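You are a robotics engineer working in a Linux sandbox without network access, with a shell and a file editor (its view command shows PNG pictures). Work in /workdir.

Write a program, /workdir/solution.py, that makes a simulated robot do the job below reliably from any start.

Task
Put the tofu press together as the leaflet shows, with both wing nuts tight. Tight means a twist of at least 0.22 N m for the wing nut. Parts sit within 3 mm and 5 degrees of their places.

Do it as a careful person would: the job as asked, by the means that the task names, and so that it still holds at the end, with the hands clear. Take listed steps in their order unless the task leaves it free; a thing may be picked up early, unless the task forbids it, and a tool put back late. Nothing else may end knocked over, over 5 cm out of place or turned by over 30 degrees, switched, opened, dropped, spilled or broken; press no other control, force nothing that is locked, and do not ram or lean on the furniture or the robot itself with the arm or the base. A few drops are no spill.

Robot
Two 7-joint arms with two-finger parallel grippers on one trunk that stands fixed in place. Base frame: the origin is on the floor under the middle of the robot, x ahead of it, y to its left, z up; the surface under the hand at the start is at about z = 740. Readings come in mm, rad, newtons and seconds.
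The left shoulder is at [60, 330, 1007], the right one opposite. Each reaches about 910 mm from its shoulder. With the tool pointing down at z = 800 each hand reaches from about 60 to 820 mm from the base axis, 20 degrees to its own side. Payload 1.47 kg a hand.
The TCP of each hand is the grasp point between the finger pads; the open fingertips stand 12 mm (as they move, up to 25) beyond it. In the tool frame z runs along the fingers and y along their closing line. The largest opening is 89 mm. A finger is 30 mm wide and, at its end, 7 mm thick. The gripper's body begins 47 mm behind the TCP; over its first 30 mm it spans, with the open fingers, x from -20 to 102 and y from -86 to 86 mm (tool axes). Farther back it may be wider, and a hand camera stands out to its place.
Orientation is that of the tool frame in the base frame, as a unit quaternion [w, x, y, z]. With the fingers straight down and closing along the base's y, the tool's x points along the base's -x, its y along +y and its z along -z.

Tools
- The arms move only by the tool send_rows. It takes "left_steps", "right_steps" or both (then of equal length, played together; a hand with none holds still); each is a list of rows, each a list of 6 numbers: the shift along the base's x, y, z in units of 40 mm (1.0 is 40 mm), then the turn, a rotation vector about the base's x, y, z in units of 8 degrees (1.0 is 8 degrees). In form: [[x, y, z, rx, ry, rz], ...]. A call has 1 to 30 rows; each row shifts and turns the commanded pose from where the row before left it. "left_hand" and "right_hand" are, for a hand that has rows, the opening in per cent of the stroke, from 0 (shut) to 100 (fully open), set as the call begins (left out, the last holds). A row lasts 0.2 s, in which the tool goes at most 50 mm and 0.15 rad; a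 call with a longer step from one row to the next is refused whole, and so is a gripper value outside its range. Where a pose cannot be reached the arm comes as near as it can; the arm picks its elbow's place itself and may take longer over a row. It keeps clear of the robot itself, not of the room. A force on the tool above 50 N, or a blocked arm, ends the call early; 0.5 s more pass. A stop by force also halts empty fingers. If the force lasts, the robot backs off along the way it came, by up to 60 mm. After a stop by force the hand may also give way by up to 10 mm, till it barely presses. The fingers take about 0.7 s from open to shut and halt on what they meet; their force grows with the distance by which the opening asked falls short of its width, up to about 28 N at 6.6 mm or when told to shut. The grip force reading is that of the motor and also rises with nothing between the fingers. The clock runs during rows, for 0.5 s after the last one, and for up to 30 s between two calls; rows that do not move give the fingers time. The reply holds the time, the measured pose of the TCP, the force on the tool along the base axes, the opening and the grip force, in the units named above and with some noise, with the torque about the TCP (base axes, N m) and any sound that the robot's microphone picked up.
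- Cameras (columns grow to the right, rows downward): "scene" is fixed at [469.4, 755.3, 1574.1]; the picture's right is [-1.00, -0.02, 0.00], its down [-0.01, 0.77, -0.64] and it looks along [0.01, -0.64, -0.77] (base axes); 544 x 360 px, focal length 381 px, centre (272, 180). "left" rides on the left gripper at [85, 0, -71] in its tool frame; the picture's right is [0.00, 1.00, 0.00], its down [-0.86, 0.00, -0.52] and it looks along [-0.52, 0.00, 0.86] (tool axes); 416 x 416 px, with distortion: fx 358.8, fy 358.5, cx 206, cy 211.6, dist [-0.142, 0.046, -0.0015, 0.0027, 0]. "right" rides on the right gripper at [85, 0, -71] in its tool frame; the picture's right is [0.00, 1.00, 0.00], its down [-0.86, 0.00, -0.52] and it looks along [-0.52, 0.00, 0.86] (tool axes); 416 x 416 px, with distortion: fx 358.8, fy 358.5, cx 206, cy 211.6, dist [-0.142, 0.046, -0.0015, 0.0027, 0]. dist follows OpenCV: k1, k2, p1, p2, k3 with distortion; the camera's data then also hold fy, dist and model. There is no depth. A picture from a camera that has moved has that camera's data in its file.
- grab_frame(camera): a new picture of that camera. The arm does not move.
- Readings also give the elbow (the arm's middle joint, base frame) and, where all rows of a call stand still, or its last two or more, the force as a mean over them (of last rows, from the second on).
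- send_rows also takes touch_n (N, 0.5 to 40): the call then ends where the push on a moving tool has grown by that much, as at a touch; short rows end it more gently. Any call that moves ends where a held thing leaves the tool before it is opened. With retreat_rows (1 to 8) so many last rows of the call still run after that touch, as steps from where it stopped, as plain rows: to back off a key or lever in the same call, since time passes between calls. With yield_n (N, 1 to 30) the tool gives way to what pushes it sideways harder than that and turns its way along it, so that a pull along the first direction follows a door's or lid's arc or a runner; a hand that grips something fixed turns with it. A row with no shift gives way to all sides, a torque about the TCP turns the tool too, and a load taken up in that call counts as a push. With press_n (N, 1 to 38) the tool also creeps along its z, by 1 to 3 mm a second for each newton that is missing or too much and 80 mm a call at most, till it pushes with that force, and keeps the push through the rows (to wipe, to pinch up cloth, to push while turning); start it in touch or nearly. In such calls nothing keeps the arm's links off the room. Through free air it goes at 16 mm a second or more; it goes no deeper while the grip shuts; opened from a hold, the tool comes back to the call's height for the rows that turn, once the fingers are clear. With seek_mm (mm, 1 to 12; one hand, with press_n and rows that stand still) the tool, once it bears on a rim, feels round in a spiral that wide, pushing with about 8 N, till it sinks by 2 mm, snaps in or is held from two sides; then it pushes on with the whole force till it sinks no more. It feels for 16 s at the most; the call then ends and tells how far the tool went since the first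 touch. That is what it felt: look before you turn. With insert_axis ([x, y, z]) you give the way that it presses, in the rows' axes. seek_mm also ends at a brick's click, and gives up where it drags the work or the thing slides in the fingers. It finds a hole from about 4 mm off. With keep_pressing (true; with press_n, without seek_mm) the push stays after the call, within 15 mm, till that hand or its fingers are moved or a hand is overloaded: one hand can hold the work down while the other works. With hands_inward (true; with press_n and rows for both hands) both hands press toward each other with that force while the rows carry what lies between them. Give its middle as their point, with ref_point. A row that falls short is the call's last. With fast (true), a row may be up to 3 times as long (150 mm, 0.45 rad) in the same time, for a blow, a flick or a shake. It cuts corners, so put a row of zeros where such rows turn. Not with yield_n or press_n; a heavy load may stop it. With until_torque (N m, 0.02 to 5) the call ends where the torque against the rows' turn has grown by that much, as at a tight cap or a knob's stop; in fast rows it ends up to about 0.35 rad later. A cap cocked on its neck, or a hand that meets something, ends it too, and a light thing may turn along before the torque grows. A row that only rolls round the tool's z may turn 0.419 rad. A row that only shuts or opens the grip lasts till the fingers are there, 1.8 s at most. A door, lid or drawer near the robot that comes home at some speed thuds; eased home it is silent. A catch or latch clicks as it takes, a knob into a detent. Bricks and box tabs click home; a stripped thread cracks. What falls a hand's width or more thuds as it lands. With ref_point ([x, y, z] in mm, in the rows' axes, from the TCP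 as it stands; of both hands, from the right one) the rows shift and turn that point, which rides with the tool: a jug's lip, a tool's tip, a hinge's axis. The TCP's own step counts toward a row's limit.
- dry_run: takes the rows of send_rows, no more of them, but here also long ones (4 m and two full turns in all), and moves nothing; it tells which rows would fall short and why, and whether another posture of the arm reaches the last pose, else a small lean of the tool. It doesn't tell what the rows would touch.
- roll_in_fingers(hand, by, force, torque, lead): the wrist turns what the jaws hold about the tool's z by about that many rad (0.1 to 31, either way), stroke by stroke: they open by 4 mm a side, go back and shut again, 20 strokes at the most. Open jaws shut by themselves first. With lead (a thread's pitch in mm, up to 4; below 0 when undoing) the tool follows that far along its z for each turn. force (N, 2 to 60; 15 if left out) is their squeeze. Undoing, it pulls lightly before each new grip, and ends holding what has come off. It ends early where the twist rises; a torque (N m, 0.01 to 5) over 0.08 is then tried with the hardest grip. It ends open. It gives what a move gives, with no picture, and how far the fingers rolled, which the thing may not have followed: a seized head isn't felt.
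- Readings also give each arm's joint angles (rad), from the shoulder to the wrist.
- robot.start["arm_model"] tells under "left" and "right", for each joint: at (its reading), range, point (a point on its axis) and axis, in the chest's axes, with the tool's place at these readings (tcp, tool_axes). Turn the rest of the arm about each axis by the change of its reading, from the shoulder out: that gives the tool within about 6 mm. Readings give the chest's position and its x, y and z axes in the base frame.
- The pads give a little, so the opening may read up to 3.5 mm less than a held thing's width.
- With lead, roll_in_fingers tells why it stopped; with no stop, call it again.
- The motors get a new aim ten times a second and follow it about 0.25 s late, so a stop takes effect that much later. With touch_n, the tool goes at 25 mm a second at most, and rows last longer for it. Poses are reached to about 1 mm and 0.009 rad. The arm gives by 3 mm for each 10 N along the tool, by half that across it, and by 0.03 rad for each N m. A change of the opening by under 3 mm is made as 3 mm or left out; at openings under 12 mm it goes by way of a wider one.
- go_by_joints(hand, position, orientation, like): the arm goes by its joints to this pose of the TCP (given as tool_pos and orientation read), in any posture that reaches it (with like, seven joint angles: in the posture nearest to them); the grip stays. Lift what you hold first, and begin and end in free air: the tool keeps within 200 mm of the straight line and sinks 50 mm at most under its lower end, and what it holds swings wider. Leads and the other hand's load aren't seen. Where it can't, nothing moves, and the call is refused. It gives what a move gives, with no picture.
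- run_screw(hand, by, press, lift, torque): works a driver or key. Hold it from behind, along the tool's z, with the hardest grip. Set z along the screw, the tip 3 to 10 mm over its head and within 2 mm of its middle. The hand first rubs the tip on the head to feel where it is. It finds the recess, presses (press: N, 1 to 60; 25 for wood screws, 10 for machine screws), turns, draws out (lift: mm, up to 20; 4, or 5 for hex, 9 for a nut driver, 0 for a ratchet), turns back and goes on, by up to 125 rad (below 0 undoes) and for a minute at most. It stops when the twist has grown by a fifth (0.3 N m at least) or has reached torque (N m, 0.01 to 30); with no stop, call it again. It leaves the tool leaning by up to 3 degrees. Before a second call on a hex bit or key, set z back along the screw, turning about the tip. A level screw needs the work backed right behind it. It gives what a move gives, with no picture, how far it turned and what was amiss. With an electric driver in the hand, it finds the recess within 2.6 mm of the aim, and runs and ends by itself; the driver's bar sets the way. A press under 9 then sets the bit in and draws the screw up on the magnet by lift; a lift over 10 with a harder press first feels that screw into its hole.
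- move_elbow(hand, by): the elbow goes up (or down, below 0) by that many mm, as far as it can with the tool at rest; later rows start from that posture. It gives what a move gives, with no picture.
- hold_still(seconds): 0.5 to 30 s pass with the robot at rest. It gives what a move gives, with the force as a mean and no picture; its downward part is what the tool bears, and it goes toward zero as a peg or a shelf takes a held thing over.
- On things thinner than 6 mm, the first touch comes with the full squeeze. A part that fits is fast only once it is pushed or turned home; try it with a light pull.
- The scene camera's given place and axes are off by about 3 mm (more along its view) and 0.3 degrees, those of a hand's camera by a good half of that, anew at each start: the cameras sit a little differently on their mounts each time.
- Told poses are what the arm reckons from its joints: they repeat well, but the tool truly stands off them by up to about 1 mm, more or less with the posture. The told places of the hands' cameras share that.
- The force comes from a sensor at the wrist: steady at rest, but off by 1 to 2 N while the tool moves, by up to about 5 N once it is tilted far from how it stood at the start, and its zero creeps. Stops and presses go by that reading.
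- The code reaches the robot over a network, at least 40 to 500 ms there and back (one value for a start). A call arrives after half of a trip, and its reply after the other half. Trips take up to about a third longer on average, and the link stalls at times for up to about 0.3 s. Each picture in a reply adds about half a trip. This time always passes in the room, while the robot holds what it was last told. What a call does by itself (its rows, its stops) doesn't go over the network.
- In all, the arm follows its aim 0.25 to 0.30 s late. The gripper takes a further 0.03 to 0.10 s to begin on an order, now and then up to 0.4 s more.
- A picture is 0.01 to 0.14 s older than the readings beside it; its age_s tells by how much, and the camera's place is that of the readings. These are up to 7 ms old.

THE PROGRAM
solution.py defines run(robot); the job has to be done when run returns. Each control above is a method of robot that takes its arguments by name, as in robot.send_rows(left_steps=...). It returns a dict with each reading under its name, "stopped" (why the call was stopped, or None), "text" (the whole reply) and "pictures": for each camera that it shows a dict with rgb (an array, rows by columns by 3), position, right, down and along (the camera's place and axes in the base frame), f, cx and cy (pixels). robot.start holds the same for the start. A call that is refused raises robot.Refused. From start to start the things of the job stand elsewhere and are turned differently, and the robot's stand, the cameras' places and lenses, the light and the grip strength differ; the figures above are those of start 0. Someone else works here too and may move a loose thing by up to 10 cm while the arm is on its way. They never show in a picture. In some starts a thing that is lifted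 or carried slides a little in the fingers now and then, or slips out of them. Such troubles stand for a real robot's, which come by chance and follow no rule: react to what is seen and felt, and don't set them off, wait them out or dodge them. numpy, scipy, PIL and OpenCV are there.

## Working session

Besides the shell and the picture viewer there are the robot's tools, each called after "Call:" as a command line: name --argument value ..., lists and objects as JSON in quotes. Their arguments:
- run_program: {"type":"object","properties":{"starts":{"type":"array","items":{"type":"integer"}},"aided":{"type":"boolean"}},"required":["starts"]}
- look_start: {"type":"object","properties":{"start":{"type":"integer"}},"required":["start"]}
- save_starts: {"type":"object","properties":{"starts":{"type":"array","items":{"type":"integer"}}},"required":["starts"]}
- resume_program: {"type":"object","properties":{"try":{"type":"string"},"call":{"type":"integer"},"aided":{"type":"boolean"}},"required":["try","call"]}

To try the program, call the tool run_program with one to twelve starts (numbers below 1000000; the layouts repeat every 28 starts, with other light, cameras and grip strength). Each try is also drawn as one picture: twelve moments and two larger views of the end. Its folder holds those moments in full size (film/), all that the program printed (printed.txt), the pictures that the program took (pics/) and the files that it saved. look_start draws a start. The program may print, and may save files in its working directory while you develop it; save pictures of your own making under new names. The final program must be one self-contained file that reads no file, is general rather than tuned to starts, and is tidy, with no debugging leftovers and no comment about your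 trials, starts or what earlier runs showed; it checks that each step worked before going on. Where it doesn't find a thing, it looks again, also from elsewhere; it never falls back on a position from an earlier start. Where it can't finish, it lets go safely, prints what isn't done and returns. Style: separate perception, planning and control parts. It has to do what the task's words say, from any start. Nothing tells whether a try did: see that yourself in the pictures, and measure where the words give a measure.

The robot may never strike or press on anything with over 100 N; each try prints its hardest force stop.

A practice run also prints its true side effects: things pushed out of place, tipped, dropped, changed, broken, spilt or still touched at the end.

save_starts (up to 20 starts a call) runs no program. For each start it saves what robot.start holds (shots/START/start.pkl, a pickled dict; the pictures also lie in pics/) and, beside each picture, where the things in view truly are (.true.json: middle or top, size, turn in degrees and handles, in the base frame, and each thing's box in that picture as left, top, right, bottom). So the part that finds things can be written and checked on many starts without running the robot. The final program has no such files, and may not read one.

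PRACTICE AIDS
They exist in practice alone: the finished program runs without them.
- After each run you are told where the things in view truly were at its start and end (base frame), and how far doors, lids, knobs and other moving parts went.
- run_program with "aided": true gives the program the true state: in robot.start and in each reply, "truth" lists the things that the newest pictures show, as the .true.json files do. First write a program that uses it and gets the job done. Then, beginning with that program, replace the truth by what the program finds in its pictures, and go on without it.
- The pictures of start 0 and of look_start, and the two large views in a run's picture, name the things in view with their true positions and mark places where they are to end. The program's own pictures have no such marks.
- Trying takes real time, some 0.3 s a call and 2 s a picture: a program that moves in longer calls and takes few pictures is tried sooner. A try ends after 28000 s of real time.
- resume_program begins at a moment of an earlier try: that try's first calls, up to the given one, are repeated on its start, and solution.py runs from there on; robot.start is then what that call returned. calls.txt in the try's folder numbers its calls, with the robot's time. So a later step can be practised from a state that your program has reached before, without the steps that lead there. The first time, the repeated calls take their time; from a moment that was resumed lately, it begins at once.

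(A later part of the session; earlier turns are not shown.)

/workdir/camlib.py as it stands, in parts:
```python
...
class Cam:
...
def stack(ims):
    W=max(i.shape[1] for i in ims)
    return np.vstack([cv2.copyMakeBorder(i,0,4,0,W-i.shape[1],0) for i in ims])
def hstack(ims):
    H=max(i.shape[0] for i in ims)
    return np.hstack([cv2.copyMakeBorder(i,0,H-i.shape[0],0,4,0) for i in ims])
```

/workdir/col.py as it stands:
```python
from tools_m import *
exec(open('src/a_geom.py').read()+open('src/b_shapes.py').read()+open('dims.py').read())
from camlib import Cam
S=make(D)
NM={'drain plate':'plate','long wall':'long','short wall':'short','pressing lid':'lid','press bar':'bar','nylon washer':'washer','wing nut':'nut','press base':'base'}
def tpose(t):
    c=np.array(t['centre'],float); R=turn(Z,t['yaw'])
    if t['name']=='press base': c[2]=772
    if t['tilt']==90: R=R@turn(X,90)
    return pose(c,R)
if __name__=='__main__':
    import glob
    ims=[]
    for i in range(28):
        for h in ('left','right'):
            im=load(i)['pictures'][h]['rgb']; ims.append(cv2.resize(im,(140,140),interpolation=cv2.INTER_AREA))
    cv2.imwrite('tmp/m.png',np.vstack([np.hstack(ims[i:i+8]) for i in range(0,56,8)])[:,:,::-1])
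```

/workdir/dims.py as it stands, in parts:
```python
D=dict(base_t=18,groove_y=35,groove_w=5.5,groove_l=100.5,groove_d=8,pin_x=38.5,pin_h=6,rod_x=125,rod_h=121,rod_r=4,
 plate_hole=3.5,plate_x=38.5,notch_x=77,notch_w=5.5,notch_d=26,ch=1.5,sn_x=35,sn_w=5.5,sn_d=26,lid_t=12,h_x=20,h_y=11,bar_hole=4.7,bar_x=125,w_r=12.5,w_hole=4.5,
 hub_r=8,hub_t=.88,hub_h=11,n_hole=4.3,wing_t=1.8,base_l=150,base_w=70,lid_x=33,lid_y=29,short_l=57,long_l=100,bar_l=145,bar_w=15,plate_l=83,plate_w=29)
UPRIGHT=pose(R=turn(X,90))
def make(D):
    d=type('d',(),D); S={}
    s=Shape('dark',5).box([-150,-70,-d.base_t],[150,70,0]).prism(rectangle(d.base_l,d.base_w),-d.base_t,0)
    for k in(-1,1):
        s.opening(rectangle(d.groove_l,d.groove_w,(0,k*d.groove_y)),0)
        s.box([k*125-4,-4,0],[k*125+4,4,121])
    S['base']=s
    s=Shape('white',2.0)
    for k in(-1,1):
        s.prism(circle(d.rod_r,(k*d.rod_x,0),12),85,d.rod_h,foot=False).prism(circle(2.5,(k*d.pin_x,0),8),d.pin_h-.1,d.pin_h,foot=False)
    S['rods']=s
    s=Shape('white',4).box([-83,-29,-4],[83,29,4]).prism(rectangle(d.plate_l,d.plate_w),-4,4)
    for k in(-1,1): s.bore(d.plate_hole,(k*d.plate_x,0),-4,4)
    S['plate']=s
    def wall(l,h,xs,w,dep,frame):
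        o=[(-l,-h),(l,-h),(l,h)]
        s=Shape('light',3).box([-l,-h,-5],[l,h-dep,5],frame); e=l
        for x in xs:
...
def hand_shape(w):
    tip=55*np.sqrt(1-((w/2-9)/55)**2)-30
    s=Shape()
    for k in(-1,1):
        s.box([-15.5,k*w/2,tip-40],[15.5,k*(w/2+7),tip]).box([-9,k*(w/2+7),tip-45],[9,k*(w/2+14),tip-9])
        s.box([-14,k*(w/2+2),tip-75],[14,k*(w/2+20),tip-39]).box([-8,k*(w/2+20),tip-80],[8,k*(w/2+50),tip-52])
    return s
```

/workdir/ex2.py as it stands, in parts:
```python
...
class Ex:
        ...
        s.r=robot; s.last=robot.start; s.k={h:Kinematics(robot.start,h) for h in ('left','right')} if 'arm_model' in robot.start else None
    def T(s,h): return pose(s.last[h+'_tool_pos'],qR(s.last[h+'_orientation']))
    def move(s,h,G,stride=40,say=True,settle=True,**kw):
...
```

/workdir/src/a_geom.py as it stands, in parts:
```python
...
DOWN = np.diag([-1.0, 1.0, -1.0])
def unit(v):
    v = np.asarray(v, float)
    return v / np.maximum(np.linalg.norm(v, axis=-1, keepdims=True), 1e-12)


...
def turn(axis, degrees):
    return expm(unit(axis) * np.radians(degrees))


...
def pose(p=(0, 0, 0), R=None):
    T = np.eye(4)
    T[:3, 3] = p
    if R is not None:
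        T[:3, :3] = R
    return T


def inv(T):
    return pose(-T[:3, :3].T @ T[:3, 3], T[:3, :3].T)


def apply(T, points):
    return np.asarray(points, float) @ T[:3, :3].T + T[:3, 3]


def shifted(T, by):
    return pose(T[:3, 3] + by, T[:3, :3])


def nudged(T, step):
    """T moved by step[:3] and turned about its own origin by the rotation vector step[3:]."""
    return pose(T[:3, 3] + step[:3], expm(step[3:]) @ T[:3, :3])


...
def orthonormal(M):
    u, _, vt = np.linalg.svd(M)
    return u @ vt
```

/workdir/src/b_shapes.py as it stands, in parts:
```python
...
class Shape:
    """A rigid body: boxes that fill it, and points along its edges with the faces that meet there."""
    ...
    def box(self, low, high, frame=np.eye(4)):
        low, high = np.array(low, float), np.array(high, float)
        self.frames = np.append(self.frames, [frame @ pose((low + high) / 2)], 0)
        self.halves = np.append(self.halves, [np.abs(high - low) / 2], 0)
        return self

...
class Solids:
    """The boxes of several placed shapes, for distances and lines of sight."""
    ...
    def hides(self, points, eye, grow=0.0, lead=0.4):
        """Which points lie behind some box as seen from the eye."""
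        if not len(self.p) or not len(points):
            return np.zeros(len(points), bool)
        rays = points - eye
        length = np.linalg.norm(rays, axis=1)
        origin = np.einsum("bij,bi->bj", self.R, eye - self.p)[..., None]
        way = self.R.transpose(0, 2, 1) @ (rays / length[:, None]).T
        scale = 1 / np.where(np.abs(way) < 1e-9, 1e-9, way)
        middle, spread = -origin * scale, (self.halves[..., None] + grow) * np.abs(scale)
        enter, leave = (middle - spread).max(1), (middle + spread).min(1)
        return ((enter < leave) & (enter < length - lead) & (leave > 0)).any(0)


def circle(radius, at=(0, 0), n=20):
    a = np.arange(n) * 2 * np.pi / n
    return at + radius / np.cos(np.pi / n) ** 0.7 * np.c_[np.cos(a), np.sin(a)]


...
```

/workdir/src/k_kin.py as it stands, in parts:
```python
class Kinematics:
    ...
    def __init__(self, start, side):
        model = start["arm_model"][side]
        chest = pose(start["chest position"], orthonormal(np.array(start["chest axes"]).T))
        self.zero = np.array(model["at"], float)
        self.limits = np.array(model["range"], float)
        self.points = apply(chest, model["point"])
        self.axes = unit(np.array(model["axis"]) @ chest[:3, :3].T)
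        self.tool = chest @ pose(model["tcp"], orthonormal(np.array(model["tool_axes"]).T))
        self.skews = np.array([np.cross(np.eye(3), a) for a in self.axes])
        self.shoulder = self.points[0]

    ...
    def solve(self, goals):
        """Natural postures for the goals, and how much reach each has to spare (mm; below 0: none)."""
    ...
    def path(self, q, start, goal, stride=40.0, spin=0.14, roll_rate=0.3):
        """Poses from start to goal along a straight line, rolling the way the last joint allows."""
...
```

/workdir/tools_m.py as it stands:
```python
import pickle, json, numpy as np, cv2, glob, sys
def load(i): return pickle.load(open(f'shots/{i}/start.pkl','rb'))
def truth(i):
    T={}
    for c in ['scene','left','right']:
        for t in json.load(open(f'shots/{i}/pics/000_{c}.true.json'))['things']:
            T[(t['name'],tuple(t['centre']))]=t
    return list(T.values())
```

View /workdir/tmp/m.png

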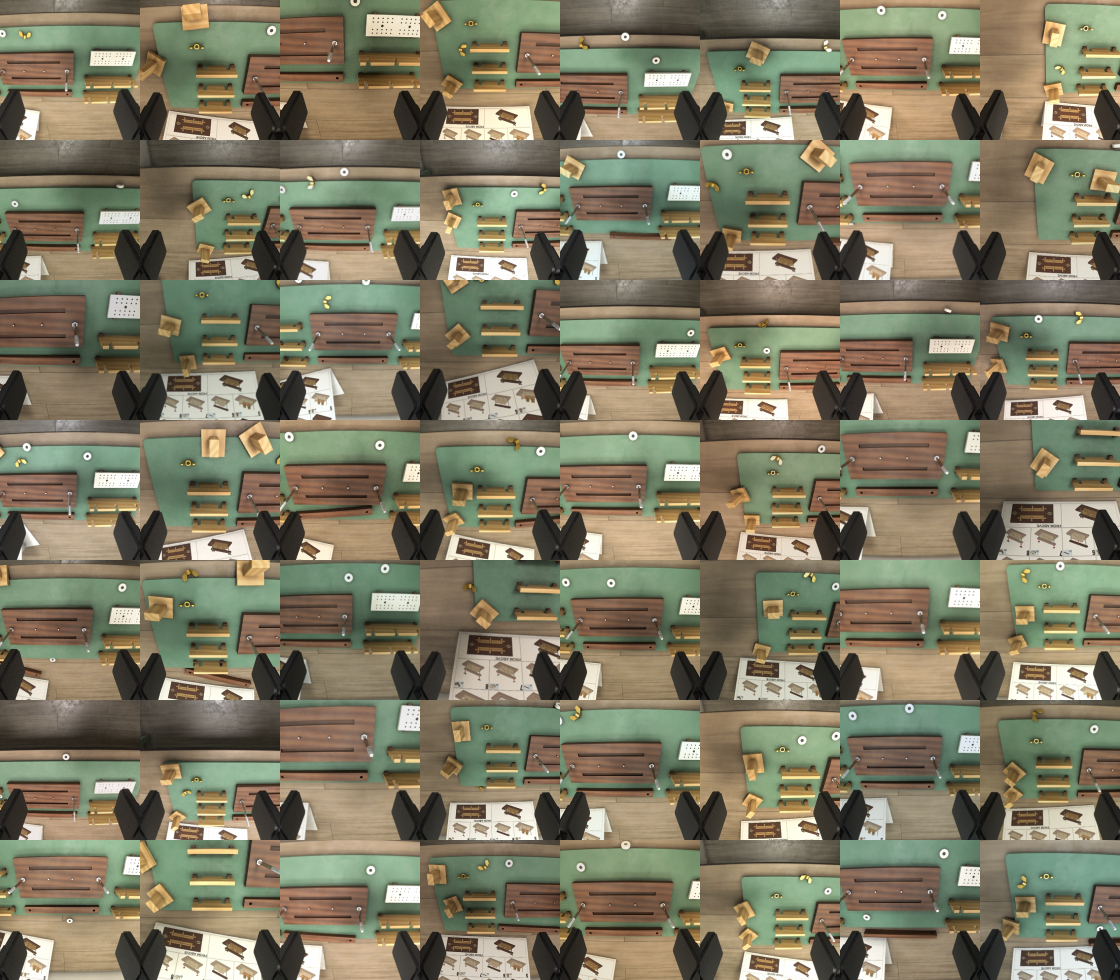

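```bash
cd /workdir; cat > ba.py <<'E'
from tools_m import *
exec(open('src/a_geom.py').read()+open('src/b_shapes.py').read()+open('dims.py').read())
np.set_printoptions(precision=2,suppress=True,linewidth=170)
class V:
    def __init__(s,p,name):
        s.name=name; s.hand=p['hand']; s.f=p['f']; s.c=np.array([240.,240])
        K=np.array([[p['f'],0,p['cx']],[0,p['fy'],p['cy']],[0,0,1]]); K2=np.array([[s.f,0,240],[0,s.f,240],[0,0,1]])
        m=cv2.initUndistortRectifyMap(K,np.array(p['dist']),None,K2,(480,480),cv2.CV_32FC1)
        s.im=cv2.remap(p['rgb'].astype(np.float32),*m,cv2.INTER_CUBIC); s.ok=(m[0]>5)&(m[0]<410)&(m[1]>5)&(m[1]<410)
        s.T0=pose(p['position'],orthonormal(np.array([p['right'],p['down'],p['along']]).T)); s.tool=p['tools'][s.hand]; s.w=p['widths'][s.hand]
        s.d=np.zeros(6); s.m=np.zeros(6)
    def T(s): return shifted(s.T0@nudged(np.eye(4),s.m),s.d[:3])
    def proj(s,P):
        c=apply(inv(s.T()),P); return s.c+s.f*c[...,:2]/c[...,2:],c
def meas(sh,T,v,occ,L):
    P=apply(T,sh.edge); R=T[:3,:3]; eye=v.T()[:3,3]; ray=unit(eye-P)
    a=(sh.face_a@R.T*ray).sum(1); b=(sh.face_b@R.T*ray).sum(1)
    vis=np.where(sh.inner,a>0.1,((a>0)!=(b>0))|((a>0)&(b>0)&~sh.smooth))
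    u,c=v.proj(P); vis&=(c[:,2]>30)&(u>3).all(1)&(u<476).all(1)&(c[:,2]<420)
    i=np.nonzero(vis)[0]; i=i[v.ok[u[i,1].astype(int),u[i,0].astype(int)]]
    i=i[~occ.hides(P[i],eye,lead=1.5)]; i=i[~Solids([(hand_shape(v.w),v.tool)]).hides(P[i],eye,grow=2)]
    if len(i)<3: return None
    t=v.proj(P[i]+sh.tangent[i]@R.T*0.1)[0]-u[i]; n=unit(t)[:,::-1]*[1,-1]
    s=np.arange(-L-1,L+1.01,0.5); g=(u[i,None]+s[:,None]*n[:,None]).astype(np.float32)
    pr=sum(cv2.remap(v.im,*(g+k*unit(t)[:,None].astype(np.float32)).transpose(2,0,1),cv2.INTER_CUBIC) for k in(-1,0,1))/3
    d=pr[:,2:]-pr[:,:-2]; G=np.sqrt((d**2).sum(2)+8*((d-d.mean(2,keepdims=True))**2).sum(2)); s=s[1:-1]
    pk=(G[:,1:-1]>=G[:,2:])&(G[:,1:-1]>=G[:,:-2]); k=(G[:,1:-1]*pk*np.exp(-s[1:-1]**2/(2*(L*.5)**2))).argmax(1)+1; r=np.arange(len(i))
    off=s[k]+0.25*(G[r,k+1]-G[r,k-1])/np.maximum(2*G[r,k]-G[r,k+1]-G[r,k-1],1e-3)
    ok=(G[r,k]>12)&pk[r,k-1]&(np.abs(off)<L)
    return i[ok],n[ok],u[i][ok]+off[ok,None]*n[ok]
if __name__=='__main__':
    import os
    fs=[f for f in sorted(glob.glob('runs/006_start1/*.pkl')) if os.path.basename(f)[0]!='g']
    Vs=[V(pickle.load(open(f,'rb')),os.path.basename(f)[:-4]) for f in fs]
    from col import tpose,NM
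    O=[[NM[t['name']],tpose(t)] for t in truth(1) if t['name'] in NM]
    for o in O:
        if o[0]=='nut' and o[1][2,2]<.5: o[1]=pose([439,-184,762],turn(Z,166)@turn(X,90))
    O0=[o[1].copy() for o in O]; bi=[o[0] for o in O].index('base')
    keys=list(D); D0=np.array([D[k] for k in keys],float); x=np.zeros(len(O)*6+12+3*len(Vs)+len(keys))
    sig=np.r_[np.concatenate([[.7,.7,.15,.003,.003,.01] if o[0] in('lid','washer') or o[1][2,2]<.5 else [.1,.1,.1,.002,.002,.002] for o in O]),[2,2,2,.004,.004,.004]*2,[.4]*3*len(Vs),[1.]*len(keys)]
    Sb=make(D)
    def shapes(dv):
        orig=Shape.line; cnt=iter(CNT)
        def line(self,a,b,*k,**kw):
            self.spacing=np.linalg.norm(b-a)/next(cnt); orig(self,a,b,*k,**kw)
        Shape.line=line; S=make(dict(zip(keys,dv))); Shape.line=orig; return S
    CNT=[]; orig=Shape.line
    def line(self,a,b,*k,**kw): CNT.append(max(1,round(np.linalg.norm(b-a)/self.spacing))); orig(self,a,b,*k,**kw)
    Shape.line=line; make(D); Shape.line=orig
    dE={}
    for j,k in enumerate(keys):
        S=shapes(D0+0.01*np.eye(len(keys))[j]); dE[j]={n:(S[n].edge-Sb[n].edge)/0.01 for n in S}
    dE={n:np.stack([dE[j][n] for j in range(len(keys))],-1) for n in Sb}
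    no=len(O)*6
    for it,L in enumerate([6,5,4,3,3,2,2,2,1.5,1.5]):
        S=shapes(D0+x[-len(keys):])
        for j,o in enumerate(O): o[1]=nudged(O0[j],x[6*j:6*j+6])
        occ=Solids([(S[n],T) for n,T in O]); H=np.diag(1/sig**2); g=-x/sig**2; res=[]; M={}
        for vi,v in enumerate(Vs):
            hm=no+6*(v.hand=='right'); v.m=x[hm:hm+6]; v.d[:3]=x[no+12+3*vi:][:3]; C=v.T()
            for j,(n,T) in list(enumerate(O))+[(bi,('rods',O[bi][1]))]:
                m=meas(S[n],T,v,occ,L)
                if m is None or not len(m[0]): continue
                i,nn,tg=m; P=apply(T,S[n].edge[i]); u,c=v.proj(P); r=((tg-u)*nn).sum(1); M.setdefault(vi,[]).append((u,tg))
                gc=np.c_[nn,-(nn*c[:,:2]).sum(1)/c[:,2]]*v.f/c[:,2:]; gw=gc@C[:3,:3].T
                J=np.zeros((len(i),len(x))); J[:,6*j:6*j+6]=np.c_[gw,np.cross(P-T[:3,3],gw)]; J[:,hm:hm+6]=-np.c_[gc,np.cross(c,gc)]; J[:,no+12+3*vi:no+15+3*vi]=-gw
                if it>1: J[:,-len(keys):]=np.einsum('ni,nik->nk',gw@T[:3,:3],dE[n][i])
                w=1/(1+(r/(L*.25))**2)**2; H+=J.T@(J*w[:,None]); g+=J.T@(w*r); res.append(r)
        x+=np.linalg.solve(H,g); res=np.concatenate(res); print(L,len(res),np.median(np.abs(res)))
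    print('mounts',x[no:no+3],np.degrees(x[no+3:no+6]),x[no+6:no+9],np.degrees(x[no+9:no+12]))
    print('view shift std',x[no+12:-len(keys)].reshape(-1,3).std(0))
    print(', '.join('%s %.2f'%(k,D0[j]+x[-len(keys)+j]) for j,k in enumerate(keys)))
    for j,o in enumerate(O): print(o[0],x[6*j:6*j+3],np.degrees(x[6*j+3:6*j+6]))
    ims=[]
    for nm in sys.argv[1:]:
        vi=[v.name for v in Vs].index(nm); im=cv2.resize(np.clip(Vs[vi].im,0,255).astype(np.uint8)[120:360,120:360,::-1],None,fx=2.5,fy=2.5,interpolation=cv2.INTER_CUBIC)
        for u,tg in M[vi]:
            for a in u: cv2.circle(im,tuple((((a-120+.5)*2.5-.5)*16).astype(int)),14,(255,0,0),-1,cv2.LINE_AA,4)
        ims.append(im)
    if ims: cv2.imwrite('tmp/m.png',np.hstack(ims))
E
time python3 ba.py d3 m1
```

```text
6 20537 1.2149301916360826
5 20405 0.512808096595109
4 20218 0.3244039490818903
3 19859 0.22800725698470867
3 19869 0.2125414311885877
2 19523 0.20082314312457822
2 19461 0.20250831544398987
2 19352 0.19737149029970863
1.5 18697 0.1862112730741551
1.5 18627 0.18693576753137608
mounts [-0.62  0.25 -0.38] [-0.12 -0.01  0.04] [-0.5   0.08  1.1 ] [-0.15  0.09  0.01]
view shift std [0.49 0.25 0.45]
base_t 15.77, groove_y 35.39, groove_w 5.72, groove_l 100.31, groove_d 8.00, pin_x 38.87, pin_h 8.30, rod_x 124.59, rod_h 121.62, rod_r 3.60, plate_hole 3.50, plate_x 39.03, notch_x 78.07, notch_w 5.54, notch_d 27.29, ch 1.31, sn_x 35.03, sn_w 5.54, sn_d 27.26, lid_t 11.90, h_x 19.17, h_y 9.71, bar_hole 4.75, bar_x 124.98, w_r 12.38, w_hole 4.52, hub_r 7.58, hub_t 0.99, hub_h 10.58, n_hole 4.43, wing_t 1.71, base_l 149.62, base_w 70.70, lid_x 33.01, lid_y 29.14, short_l 56.91, long_l 99.93, bar_l 144.80, bar_w 14.88, plate_l 83.13, plate_w 29.13
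plate [-0.16 -0.05  0.01] [-0.02  0.   -0.01]
long [-0.1  -0.02 -0.03] [ 0.03 -0.09 -0.03]
long [ 0.01 -0.04 -0.03] [-0.   -0.1  -0.01]
short [-0.08 -0.05  0.03] [ 0.   -0.03  0.03]
short [ 0.03 -0.09 -0.07] [ 0.02 -0.12 -0.  ]
short [ 0.1  -0.08 -0.06] [-0.01 -0.12 -0.  ]
lid [0.54 0.12 0.03] [-0.02  0.09  0.36]
lid [ 0.09 -0.17 -0.  ] [-0.03 -0.09  0.3 ]
bar [-0.03 -0.1  -0.21] [ 0.03 -0.07  0.02]
washer [-0.07 -0.19 -0.03] [ 0.    0.01 -0.  ]
washer [-0.15 -0.07 -0.05] [-0.    0.01 -0.  ]
nut [ 0.36 -0.14 -0.03] [-0.03  0.02 -0.56]
nut [-0.09 -0.05  0.07] [0.   0.01 0.  ]
base [-0.03 -0.01  0.38] [ 0.11  0.02 -0.02]
real	0m4.811s
user	0m8.014s
sys	0m0.164s
```

```bash
cd /workdir; sed -i "s/if o\[0\] in('lid','washer') or o\[1\]\[2,2\]<.5 else/if o[0] in('lid','washer') or o[1][2,2]<.5 else [.1,.1,3,.002,.002,.002] if o[0]=='base' else/" ba.py; sed -i 's/pin_x=38.5,pin_h=6/pin_x=39,pin_h=7/; s/plate_x=38.5,notch_x=77/plate_x=39,notch_x=78/; s/notch_d=26/notch_d=27/; s/sn_d=26/sn_d=27/; s/h_x=20,h_y=11/h_x=19,h_y=10/; s/hub_r=8,hub_t=.88/hub_r=7.7,hub_t=.95/' dims.py; python3 ba.py b6 d3 m1 | tail -18 | grep -v '^\(short\|long\|washer\|plate\)'
```

```text
1.5 19516 0.15225349366665356
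mounts [-0.61  0.46 -0.43] [-0.11 -0.01  0.04] [-0.66 -0.07  1.18] [-0.2   0.12 -0.01]
view shift std [0.47 0.29 0.15]
base_t 18.73, groove_y 35.00, groove_w 5.60, groove_l 100.68, groove_d 8.00, pin_x 39.42, pin_h 6.45, rod_x 124.97, rod_h 120.61, rod_r 3.76, plate_hole 3.50, plate_x 39.04, notch_x 78.07, notch_w 5.54, notch_d 27.27, ch 1.32, sn_x 35.04, sn_w 5.54, sn_d 27.30, lid_t 11.92, h_x 18.15, h_y 9.71, bar_hole 4.75, bar_x 124.99, w_r 12.39, w_hole 4.53, hub_r 7.57, hub_t 0.99, hub_h 10.73, n_hole 4.58, wing_t 1.74, base_l 149.83, base_w 69.90, lid_x 32.93, lid_y 29.14, short_l 56.91, long_l 99.91, bar_l 144.82, bar_w 14.85, plate_l 83.12, plate_w 29.12
lid [ 0.17 -0.13  0.06] [ 0.01 -0.01  0.22]
lid [ 0.26  0.06 -0.01] [-0.06 -0.04  0.34]
bar [-0.08 -0.07 -0.01] [ 0.02 -0.12  0.01]
nut [ 0.37 -0.18 -0.03] [-0.03  0.01 -0.64]
nut [-0.06 -0.11  0.06] [ 0.01 -0.    0.02]
base [-0.13 -0.11  3.85] [-0.    0.01 -0.  ]
```

View /workdir/tmp/m.png

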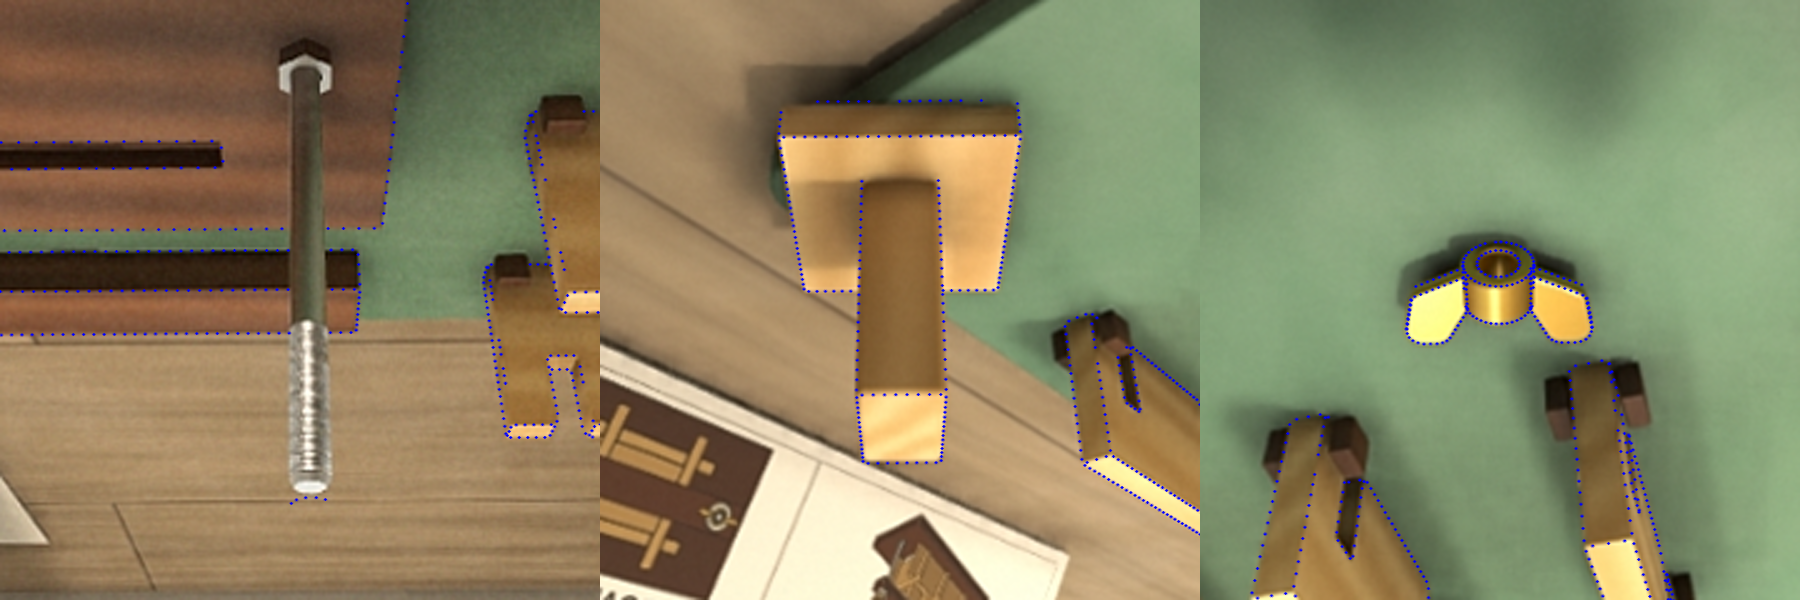

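```bash
cd /workdir; sed -i 's/c\[2\]=772/c[2]=776/' col.py; sed -i 's/base_t=18/base_t=21/; s/rod_h=121/rod_h=117/; s/4,4,121/4,4,117/; s/+4,4,121/+4,4,117/; s/h_x=19/h_x=18/; s/,85,d.rod_h/,81,d.rod_h/' dims.py; python3 ba.py | grep -E '^(base|mount|view)'
cat > lab.py <<'E'
from col import *
rng=np.random.default_rng(0)
CL=['mat','table','dark','light','brass','white','black']
def first_hit(sol,eye,rays):
    origin=np.einsum("bij,bi->bj",sol.R,eye-sol.p)[...,None]; way=sol.R.transpose(0,2,1)@rays.T
    sc=1/np.where(np.abs(way)<1e-9,1e-9,way); mid,sp=-origin*sc,sol.halves[...,None]*np.abs(sc)
    en,le=(mid-sp).max(1),(mid+sp).min(1); return np.where((en<le)&(le>0),en,1e9).min(0)
def labels(p,T,tool,w):
    cam=Cam(p); H,W=p['rgb'].shape[:2]; uv=np.stack(np.meshgrid(np.arange(0,W,2),np.arange(0,H,2)),-1).astype(np.float32)
    xy=cv2.undistortPoints(uv.reshape(-1,1,2),cam.K,cam.d)[:,0]; rays=unit(np.c_[xy,np.ones(len(xy))]@cam.R.T)
    b=[t for t in T if t['name']=='press base'][0]; B=pose([*b['centre'][:2],0])
    it=[(0,Shape().box([-160,-420,740],[160,420,754]),B),(1,Shape().box([-190,-600,730],[200,600,740]),B),(6,hand_shape(w),tool),(-1,Shape().box([215,-560,740],[500,0,1010]),B)]
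    for k in(-1,1): it.append((-1,Shape().box([-9,k*125-9,776],[9,k*125+9,895]),B))
    for t in T:
        if t['name'] not in NM: continue
        n=NM[t['name']]
        if t['tilt']==0 or (t['tilt']==90 and t['centre'][2]==762):
            it.append((CL.index(S[n].colour),S[n],tpose(t)))
            if n in('long','short','plate'):
                for k in(-1,1):
                    x={'long':70,'short':50,'plate':60}[n]*k; y=40 if n=='plate' else 15; z=754-t['centre'][2]
                    it.append((-1,Shape().box([x-9,-y,z],[x+9,y,z+(7 if n=='plate' else 13)]),tpose(t)))
        else:
            h=np.array([1,1,0])*max(t['size'][:2])*.7+[0,0,t['foot_top_z'][1]-t['centre'][2]]
            it.append((-1,Shape().box(-h,h),pose(t['centre'])))
    d=np.array([first_hit(Solids([(s,P)]),cam.p,rays) for _,s,P in it]); lab=np.array([c for c,_,_ in it])[d.argmin(0)]; lab[d.min(0)>1e8]=-1
    lab=lab.reshape(uv.shape[:2]); out=-np.ones_like(lab)
    for c in range(7): out[ndimage.binary_erosion(lab==c,iterations=1 if c in(4,5) else 2)]=c
    return out
def matcolour(rgb):
    s=cv2.resize(rgb,None,fx=.25,fy=.25,interpolation=cv2.INTER_AREA).reshape(-1,3).astype(float)+4
    g=(s[:,1]>1.06*s[:,0])&(s[:,1]>1.0*s[:,2])&(s[:,1]>45)&(s[:,2]>.7*s[:,0])
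    return np.median(s[g],0) if g.sum()>100 else None
if __name__=='__main__':
    Ds=[]
    items=[(load(i)['pictures'][h],truth(i),pose(load(i)[h+'_tool_pos'],DOWN),89) for i in range(28) for h in('left','right')]
    for f in sorted(glob.glob('runs/006_start1/[b-fl-s]*.pkl')):
        p=pickle.load(open(f,'rb')); items.append((p,truth(1),p['tools'][p['hand']],89))
    ms=[]
    for p,T,tool,w in items:
        lab=labels(p,T,tool,w); m=matcolour(p['rgb']); ms.append(m)
        px=cv2.GaussianBlur(p['rgb'].astype(np.float32),(0,0),.7)[::2,::2]
        for c in range(7):
            a=px[lab==c]; a=a[rng.permutation(len(a))[:400]]
            Ds.append(np.c_[a,np.tile(m,(len(a),1)),np.full(len(a),c)])
    Ds=np.vstack(Ds); np.save('tmp/lab.npy',Ds); ms=np.array(ms); print(ms.mean(0),ms[:,1].min(),ms[:,1].max(),np.log(ms/ms[:,1:2]).std(0))
    f=np.log((Ds[:,:3]+4)/Ds[:,3:6]*[100,135,105]); a=f[:,0]-f[:,1]; b=f[:,1]-f[:,2]; l=f[:,1]-np.log(135)
    cols=[(0,160,0),(128,128,128),(0,0,200),(0,170,255),(200,0,200),(255,120,0),(0,0,0)]
    im=np.full((520,1560,3),255,np.uint8)
    for j in rng.permutation(len(Ds))[:90000]:
        c=cols[int(Ds[j,6])]
        for (x,y) in(((a[j]+.5)*400,(b[j]+.3)*300),(520+(b[j]+.3)*300,(1-l[j])*130),(1040+(a[j]+.5)*400,(1-l[j])*130)):
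            if 0<=x<1560 and 0<=y<520: im[int(y),int(x)]=c
    cv2.imwrite('tmp/m.png',im)
    for c in range(7):
        k=Ds[:,6]==c; print(CL[c],k.sum(),*[np.percentile(v[k],[2,10,50,90,98]).round(2) for v in(a,b,l)])
E
python3 lab.py
```

```text
mounts [-0.64  0.46 -0.42] [-0.11 -0.01  0.04] [-0.64 -0.02  1.14] [-0.19  0.11 -0.02]
view shift std [0.48 0.3  0.15]
base_t 18.87, groove_y 35.00, groove_w 5.60, groove_l 100.68, groove_d 8.00, pin_x 38.62, pin_h 6.60, rod_x 124.90, rod_h 117.09, rod_r 3.02, plate_hole 3.50, plate_x 39.04, notch_x 78.07, notch_w 5.54, notch_d 27.27, ch 1.32, sn_x 35.04, sn_w 5.54, sn_d 27.31, lid_t 12.04, h_x 17.59, h_y 9.67, bar_hole 4.75, bar_x 124.99, w_r 12.39, w_hole 4.53, hub_r 7.57, hub_t 0.99, hub_h 10.75, n_hole 4.59, wing_t 1.74, base_l 149.82, base_w 69.89, lid_x 33.06, lid_y 29.13, short_l 56.91, long_l 99.91, bar_l 144.83, bar_w 14.85, plate_l 83.12, plate_w 29.12
base [-0.13 -0.11 -0.13] [-0.01 -0.   -0.01]
[117.71084337 142.86144578 112.87349398] 104.0 185.0 [0.03684934 0.         0.04270927]
mat 33200 [-0.34 -0.32 -0.3  -0.27 -0.25] [0.21 0.23 0.25 0.27 0.29] [-0.47 -0.24  0.02  0.16  0.24]
table 32306 [0.01 0.02 0.05 0.06 0.08] [0.21 0.23 0.25 0.28 0.29] [-0.57 -0.38 -0.12  0.08  0.19]
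dark 28373 [0.11 0.14 0.19 0.24 0.29] [0.17 0.2  0.25 0.33 0.45] [-1.41 -1.01 -0.32 -0.16 -0.07]
light 32180 [-0.04  0.07  0.13  0.17  0.19] [0.35 0.41 0.51 0.58 0.62] [-0.65 -0.48 -0.17  0.32  0.5 ]
brass 5015 [-0.2  -0.14  0.04  0.14  0.22] [-0.01  0.33  0.74  1.15  1.56] [-1.25 -0.81 -0.04  0.43  0.59]
white 15641 [-0.17 -0.14 -0.09 -0.06 -0.04] [-0.03  0.02  0.08  0.13  0.21] [-0.33  0.27  0.51  0.67  0.79]
black 33200 [-0.11 -0.08 -0.05 -0.01  0.05] [0.07 0.09 0.14 0.21 0.27] [-1.93 -1.55 -1.13 -0.89 -0.32]
```

View /workdir/tmp/m.png

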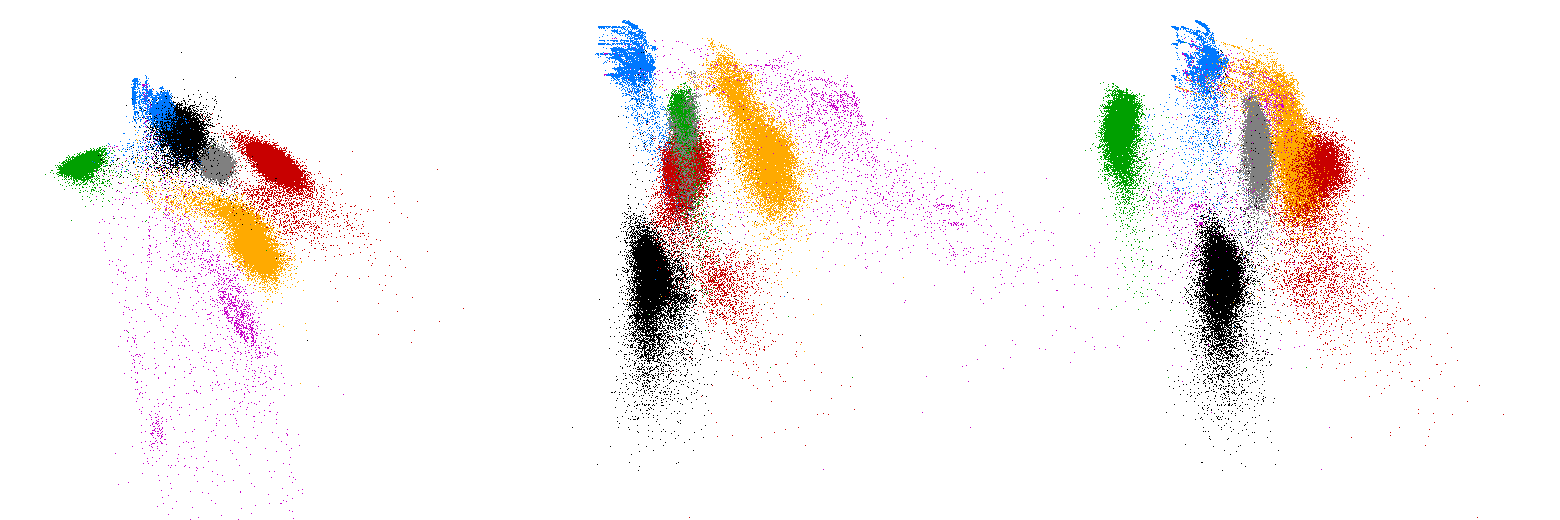

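```bash
cd /workdir; cat > gmm.py <<'E'
import numpy as np
Ds=np.load('tmp/lab.npy'); CL=['mat','table','dark','light','brass','white','black']
f=np.log((Ds[:,:3]+4)/Ds[:,3:6]); F=np.c_[f[:,0]-f[:,1],f[:,1]-f[:,2],f[:,1]]
for c,K in enumerate([2,1,2,3,4,2,1]):
    x=F[Ds[:,6]==c]
    if c==4: x=x[x[:,1]>.25]
    if c==3: x=x[x[:,1]>.05]
    if c==5: x=x[(x[:,1]<-.03)]
    o=np.argsort(x[:,2]); mu=np.array([x[i].mean(0) for i in np.array_split(o,K)]); sd=np.tile(x.std(0),(K,1)); pi=np.ones(K)/K
    for _ in range(60):
        d=(((x[:,None]-mu)/sd)**2).sum(2); r=pi/sd.prod(1)*(1+d/6)**-4.5; r/=r.sum(1,keepdims=True); w=r*9/(6+d)
        mu=(w[...,None]*x[:,None]).sum(0)/w.sum(0)[:,None]; sd=np.sqrt((w[...,None]*(x[:,None]-mu)**2).sum(0)/r.sum(0)[:,None]); pi=r.mean(0)
    for k in range(K): print(CL[c],pi[k].round(2),mu[k].round(2),sd[k].round(3))
E
python3 gmm.py
```

```text
mat 0.7 [-0.01  0.   -0.03] [0.015 0.012 0.132]
mat 0.3 [ 0.02 -0.02  0.09] [0.012 0.009 0.075]
table 1.0 [ 0.35  0.   -0.12] [0.014 0.017 0.162]
dark 0.12 [ 0.51  0.12 -1.18] [0.067 0.067 0.192]
dark 0.88 [ 0.49 -0.01 -0.31] [0.029 0.032 0.13 ]
light 0.42 [ 0.46  0.31 -0.31] [0.02  0.031 0.156]
light 0.41 [ 0.42  0.25 -0.13] [0.019 0.033 0.176]
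light 0.17 [0.36 0.15 0.33] [0.051 0.029 0.122]
brass 0.07 [ 0.43  1.25 -1.16] [0.119 0.204 0.307]
brass 0.35 [ 0.27  0.74 -0.62] [0.107 0.176 0.184]
brass 0.41 [0.4  0.51 0.09] [0.027 0.061 0.174]
brass 0.17 [0.31 0.34 0.25] [0.058 0.051 0.204]
white 0.4 [ 0.23 -0.14  0.51] [0.014 0.019 0.115]
white 0.6 [ 0.2  -0.2   0.51] [0.023 0.031 0.128]
black 1.0 [ 0.26 -0.11 -1.15] [0.025 0.036 0.229]
```

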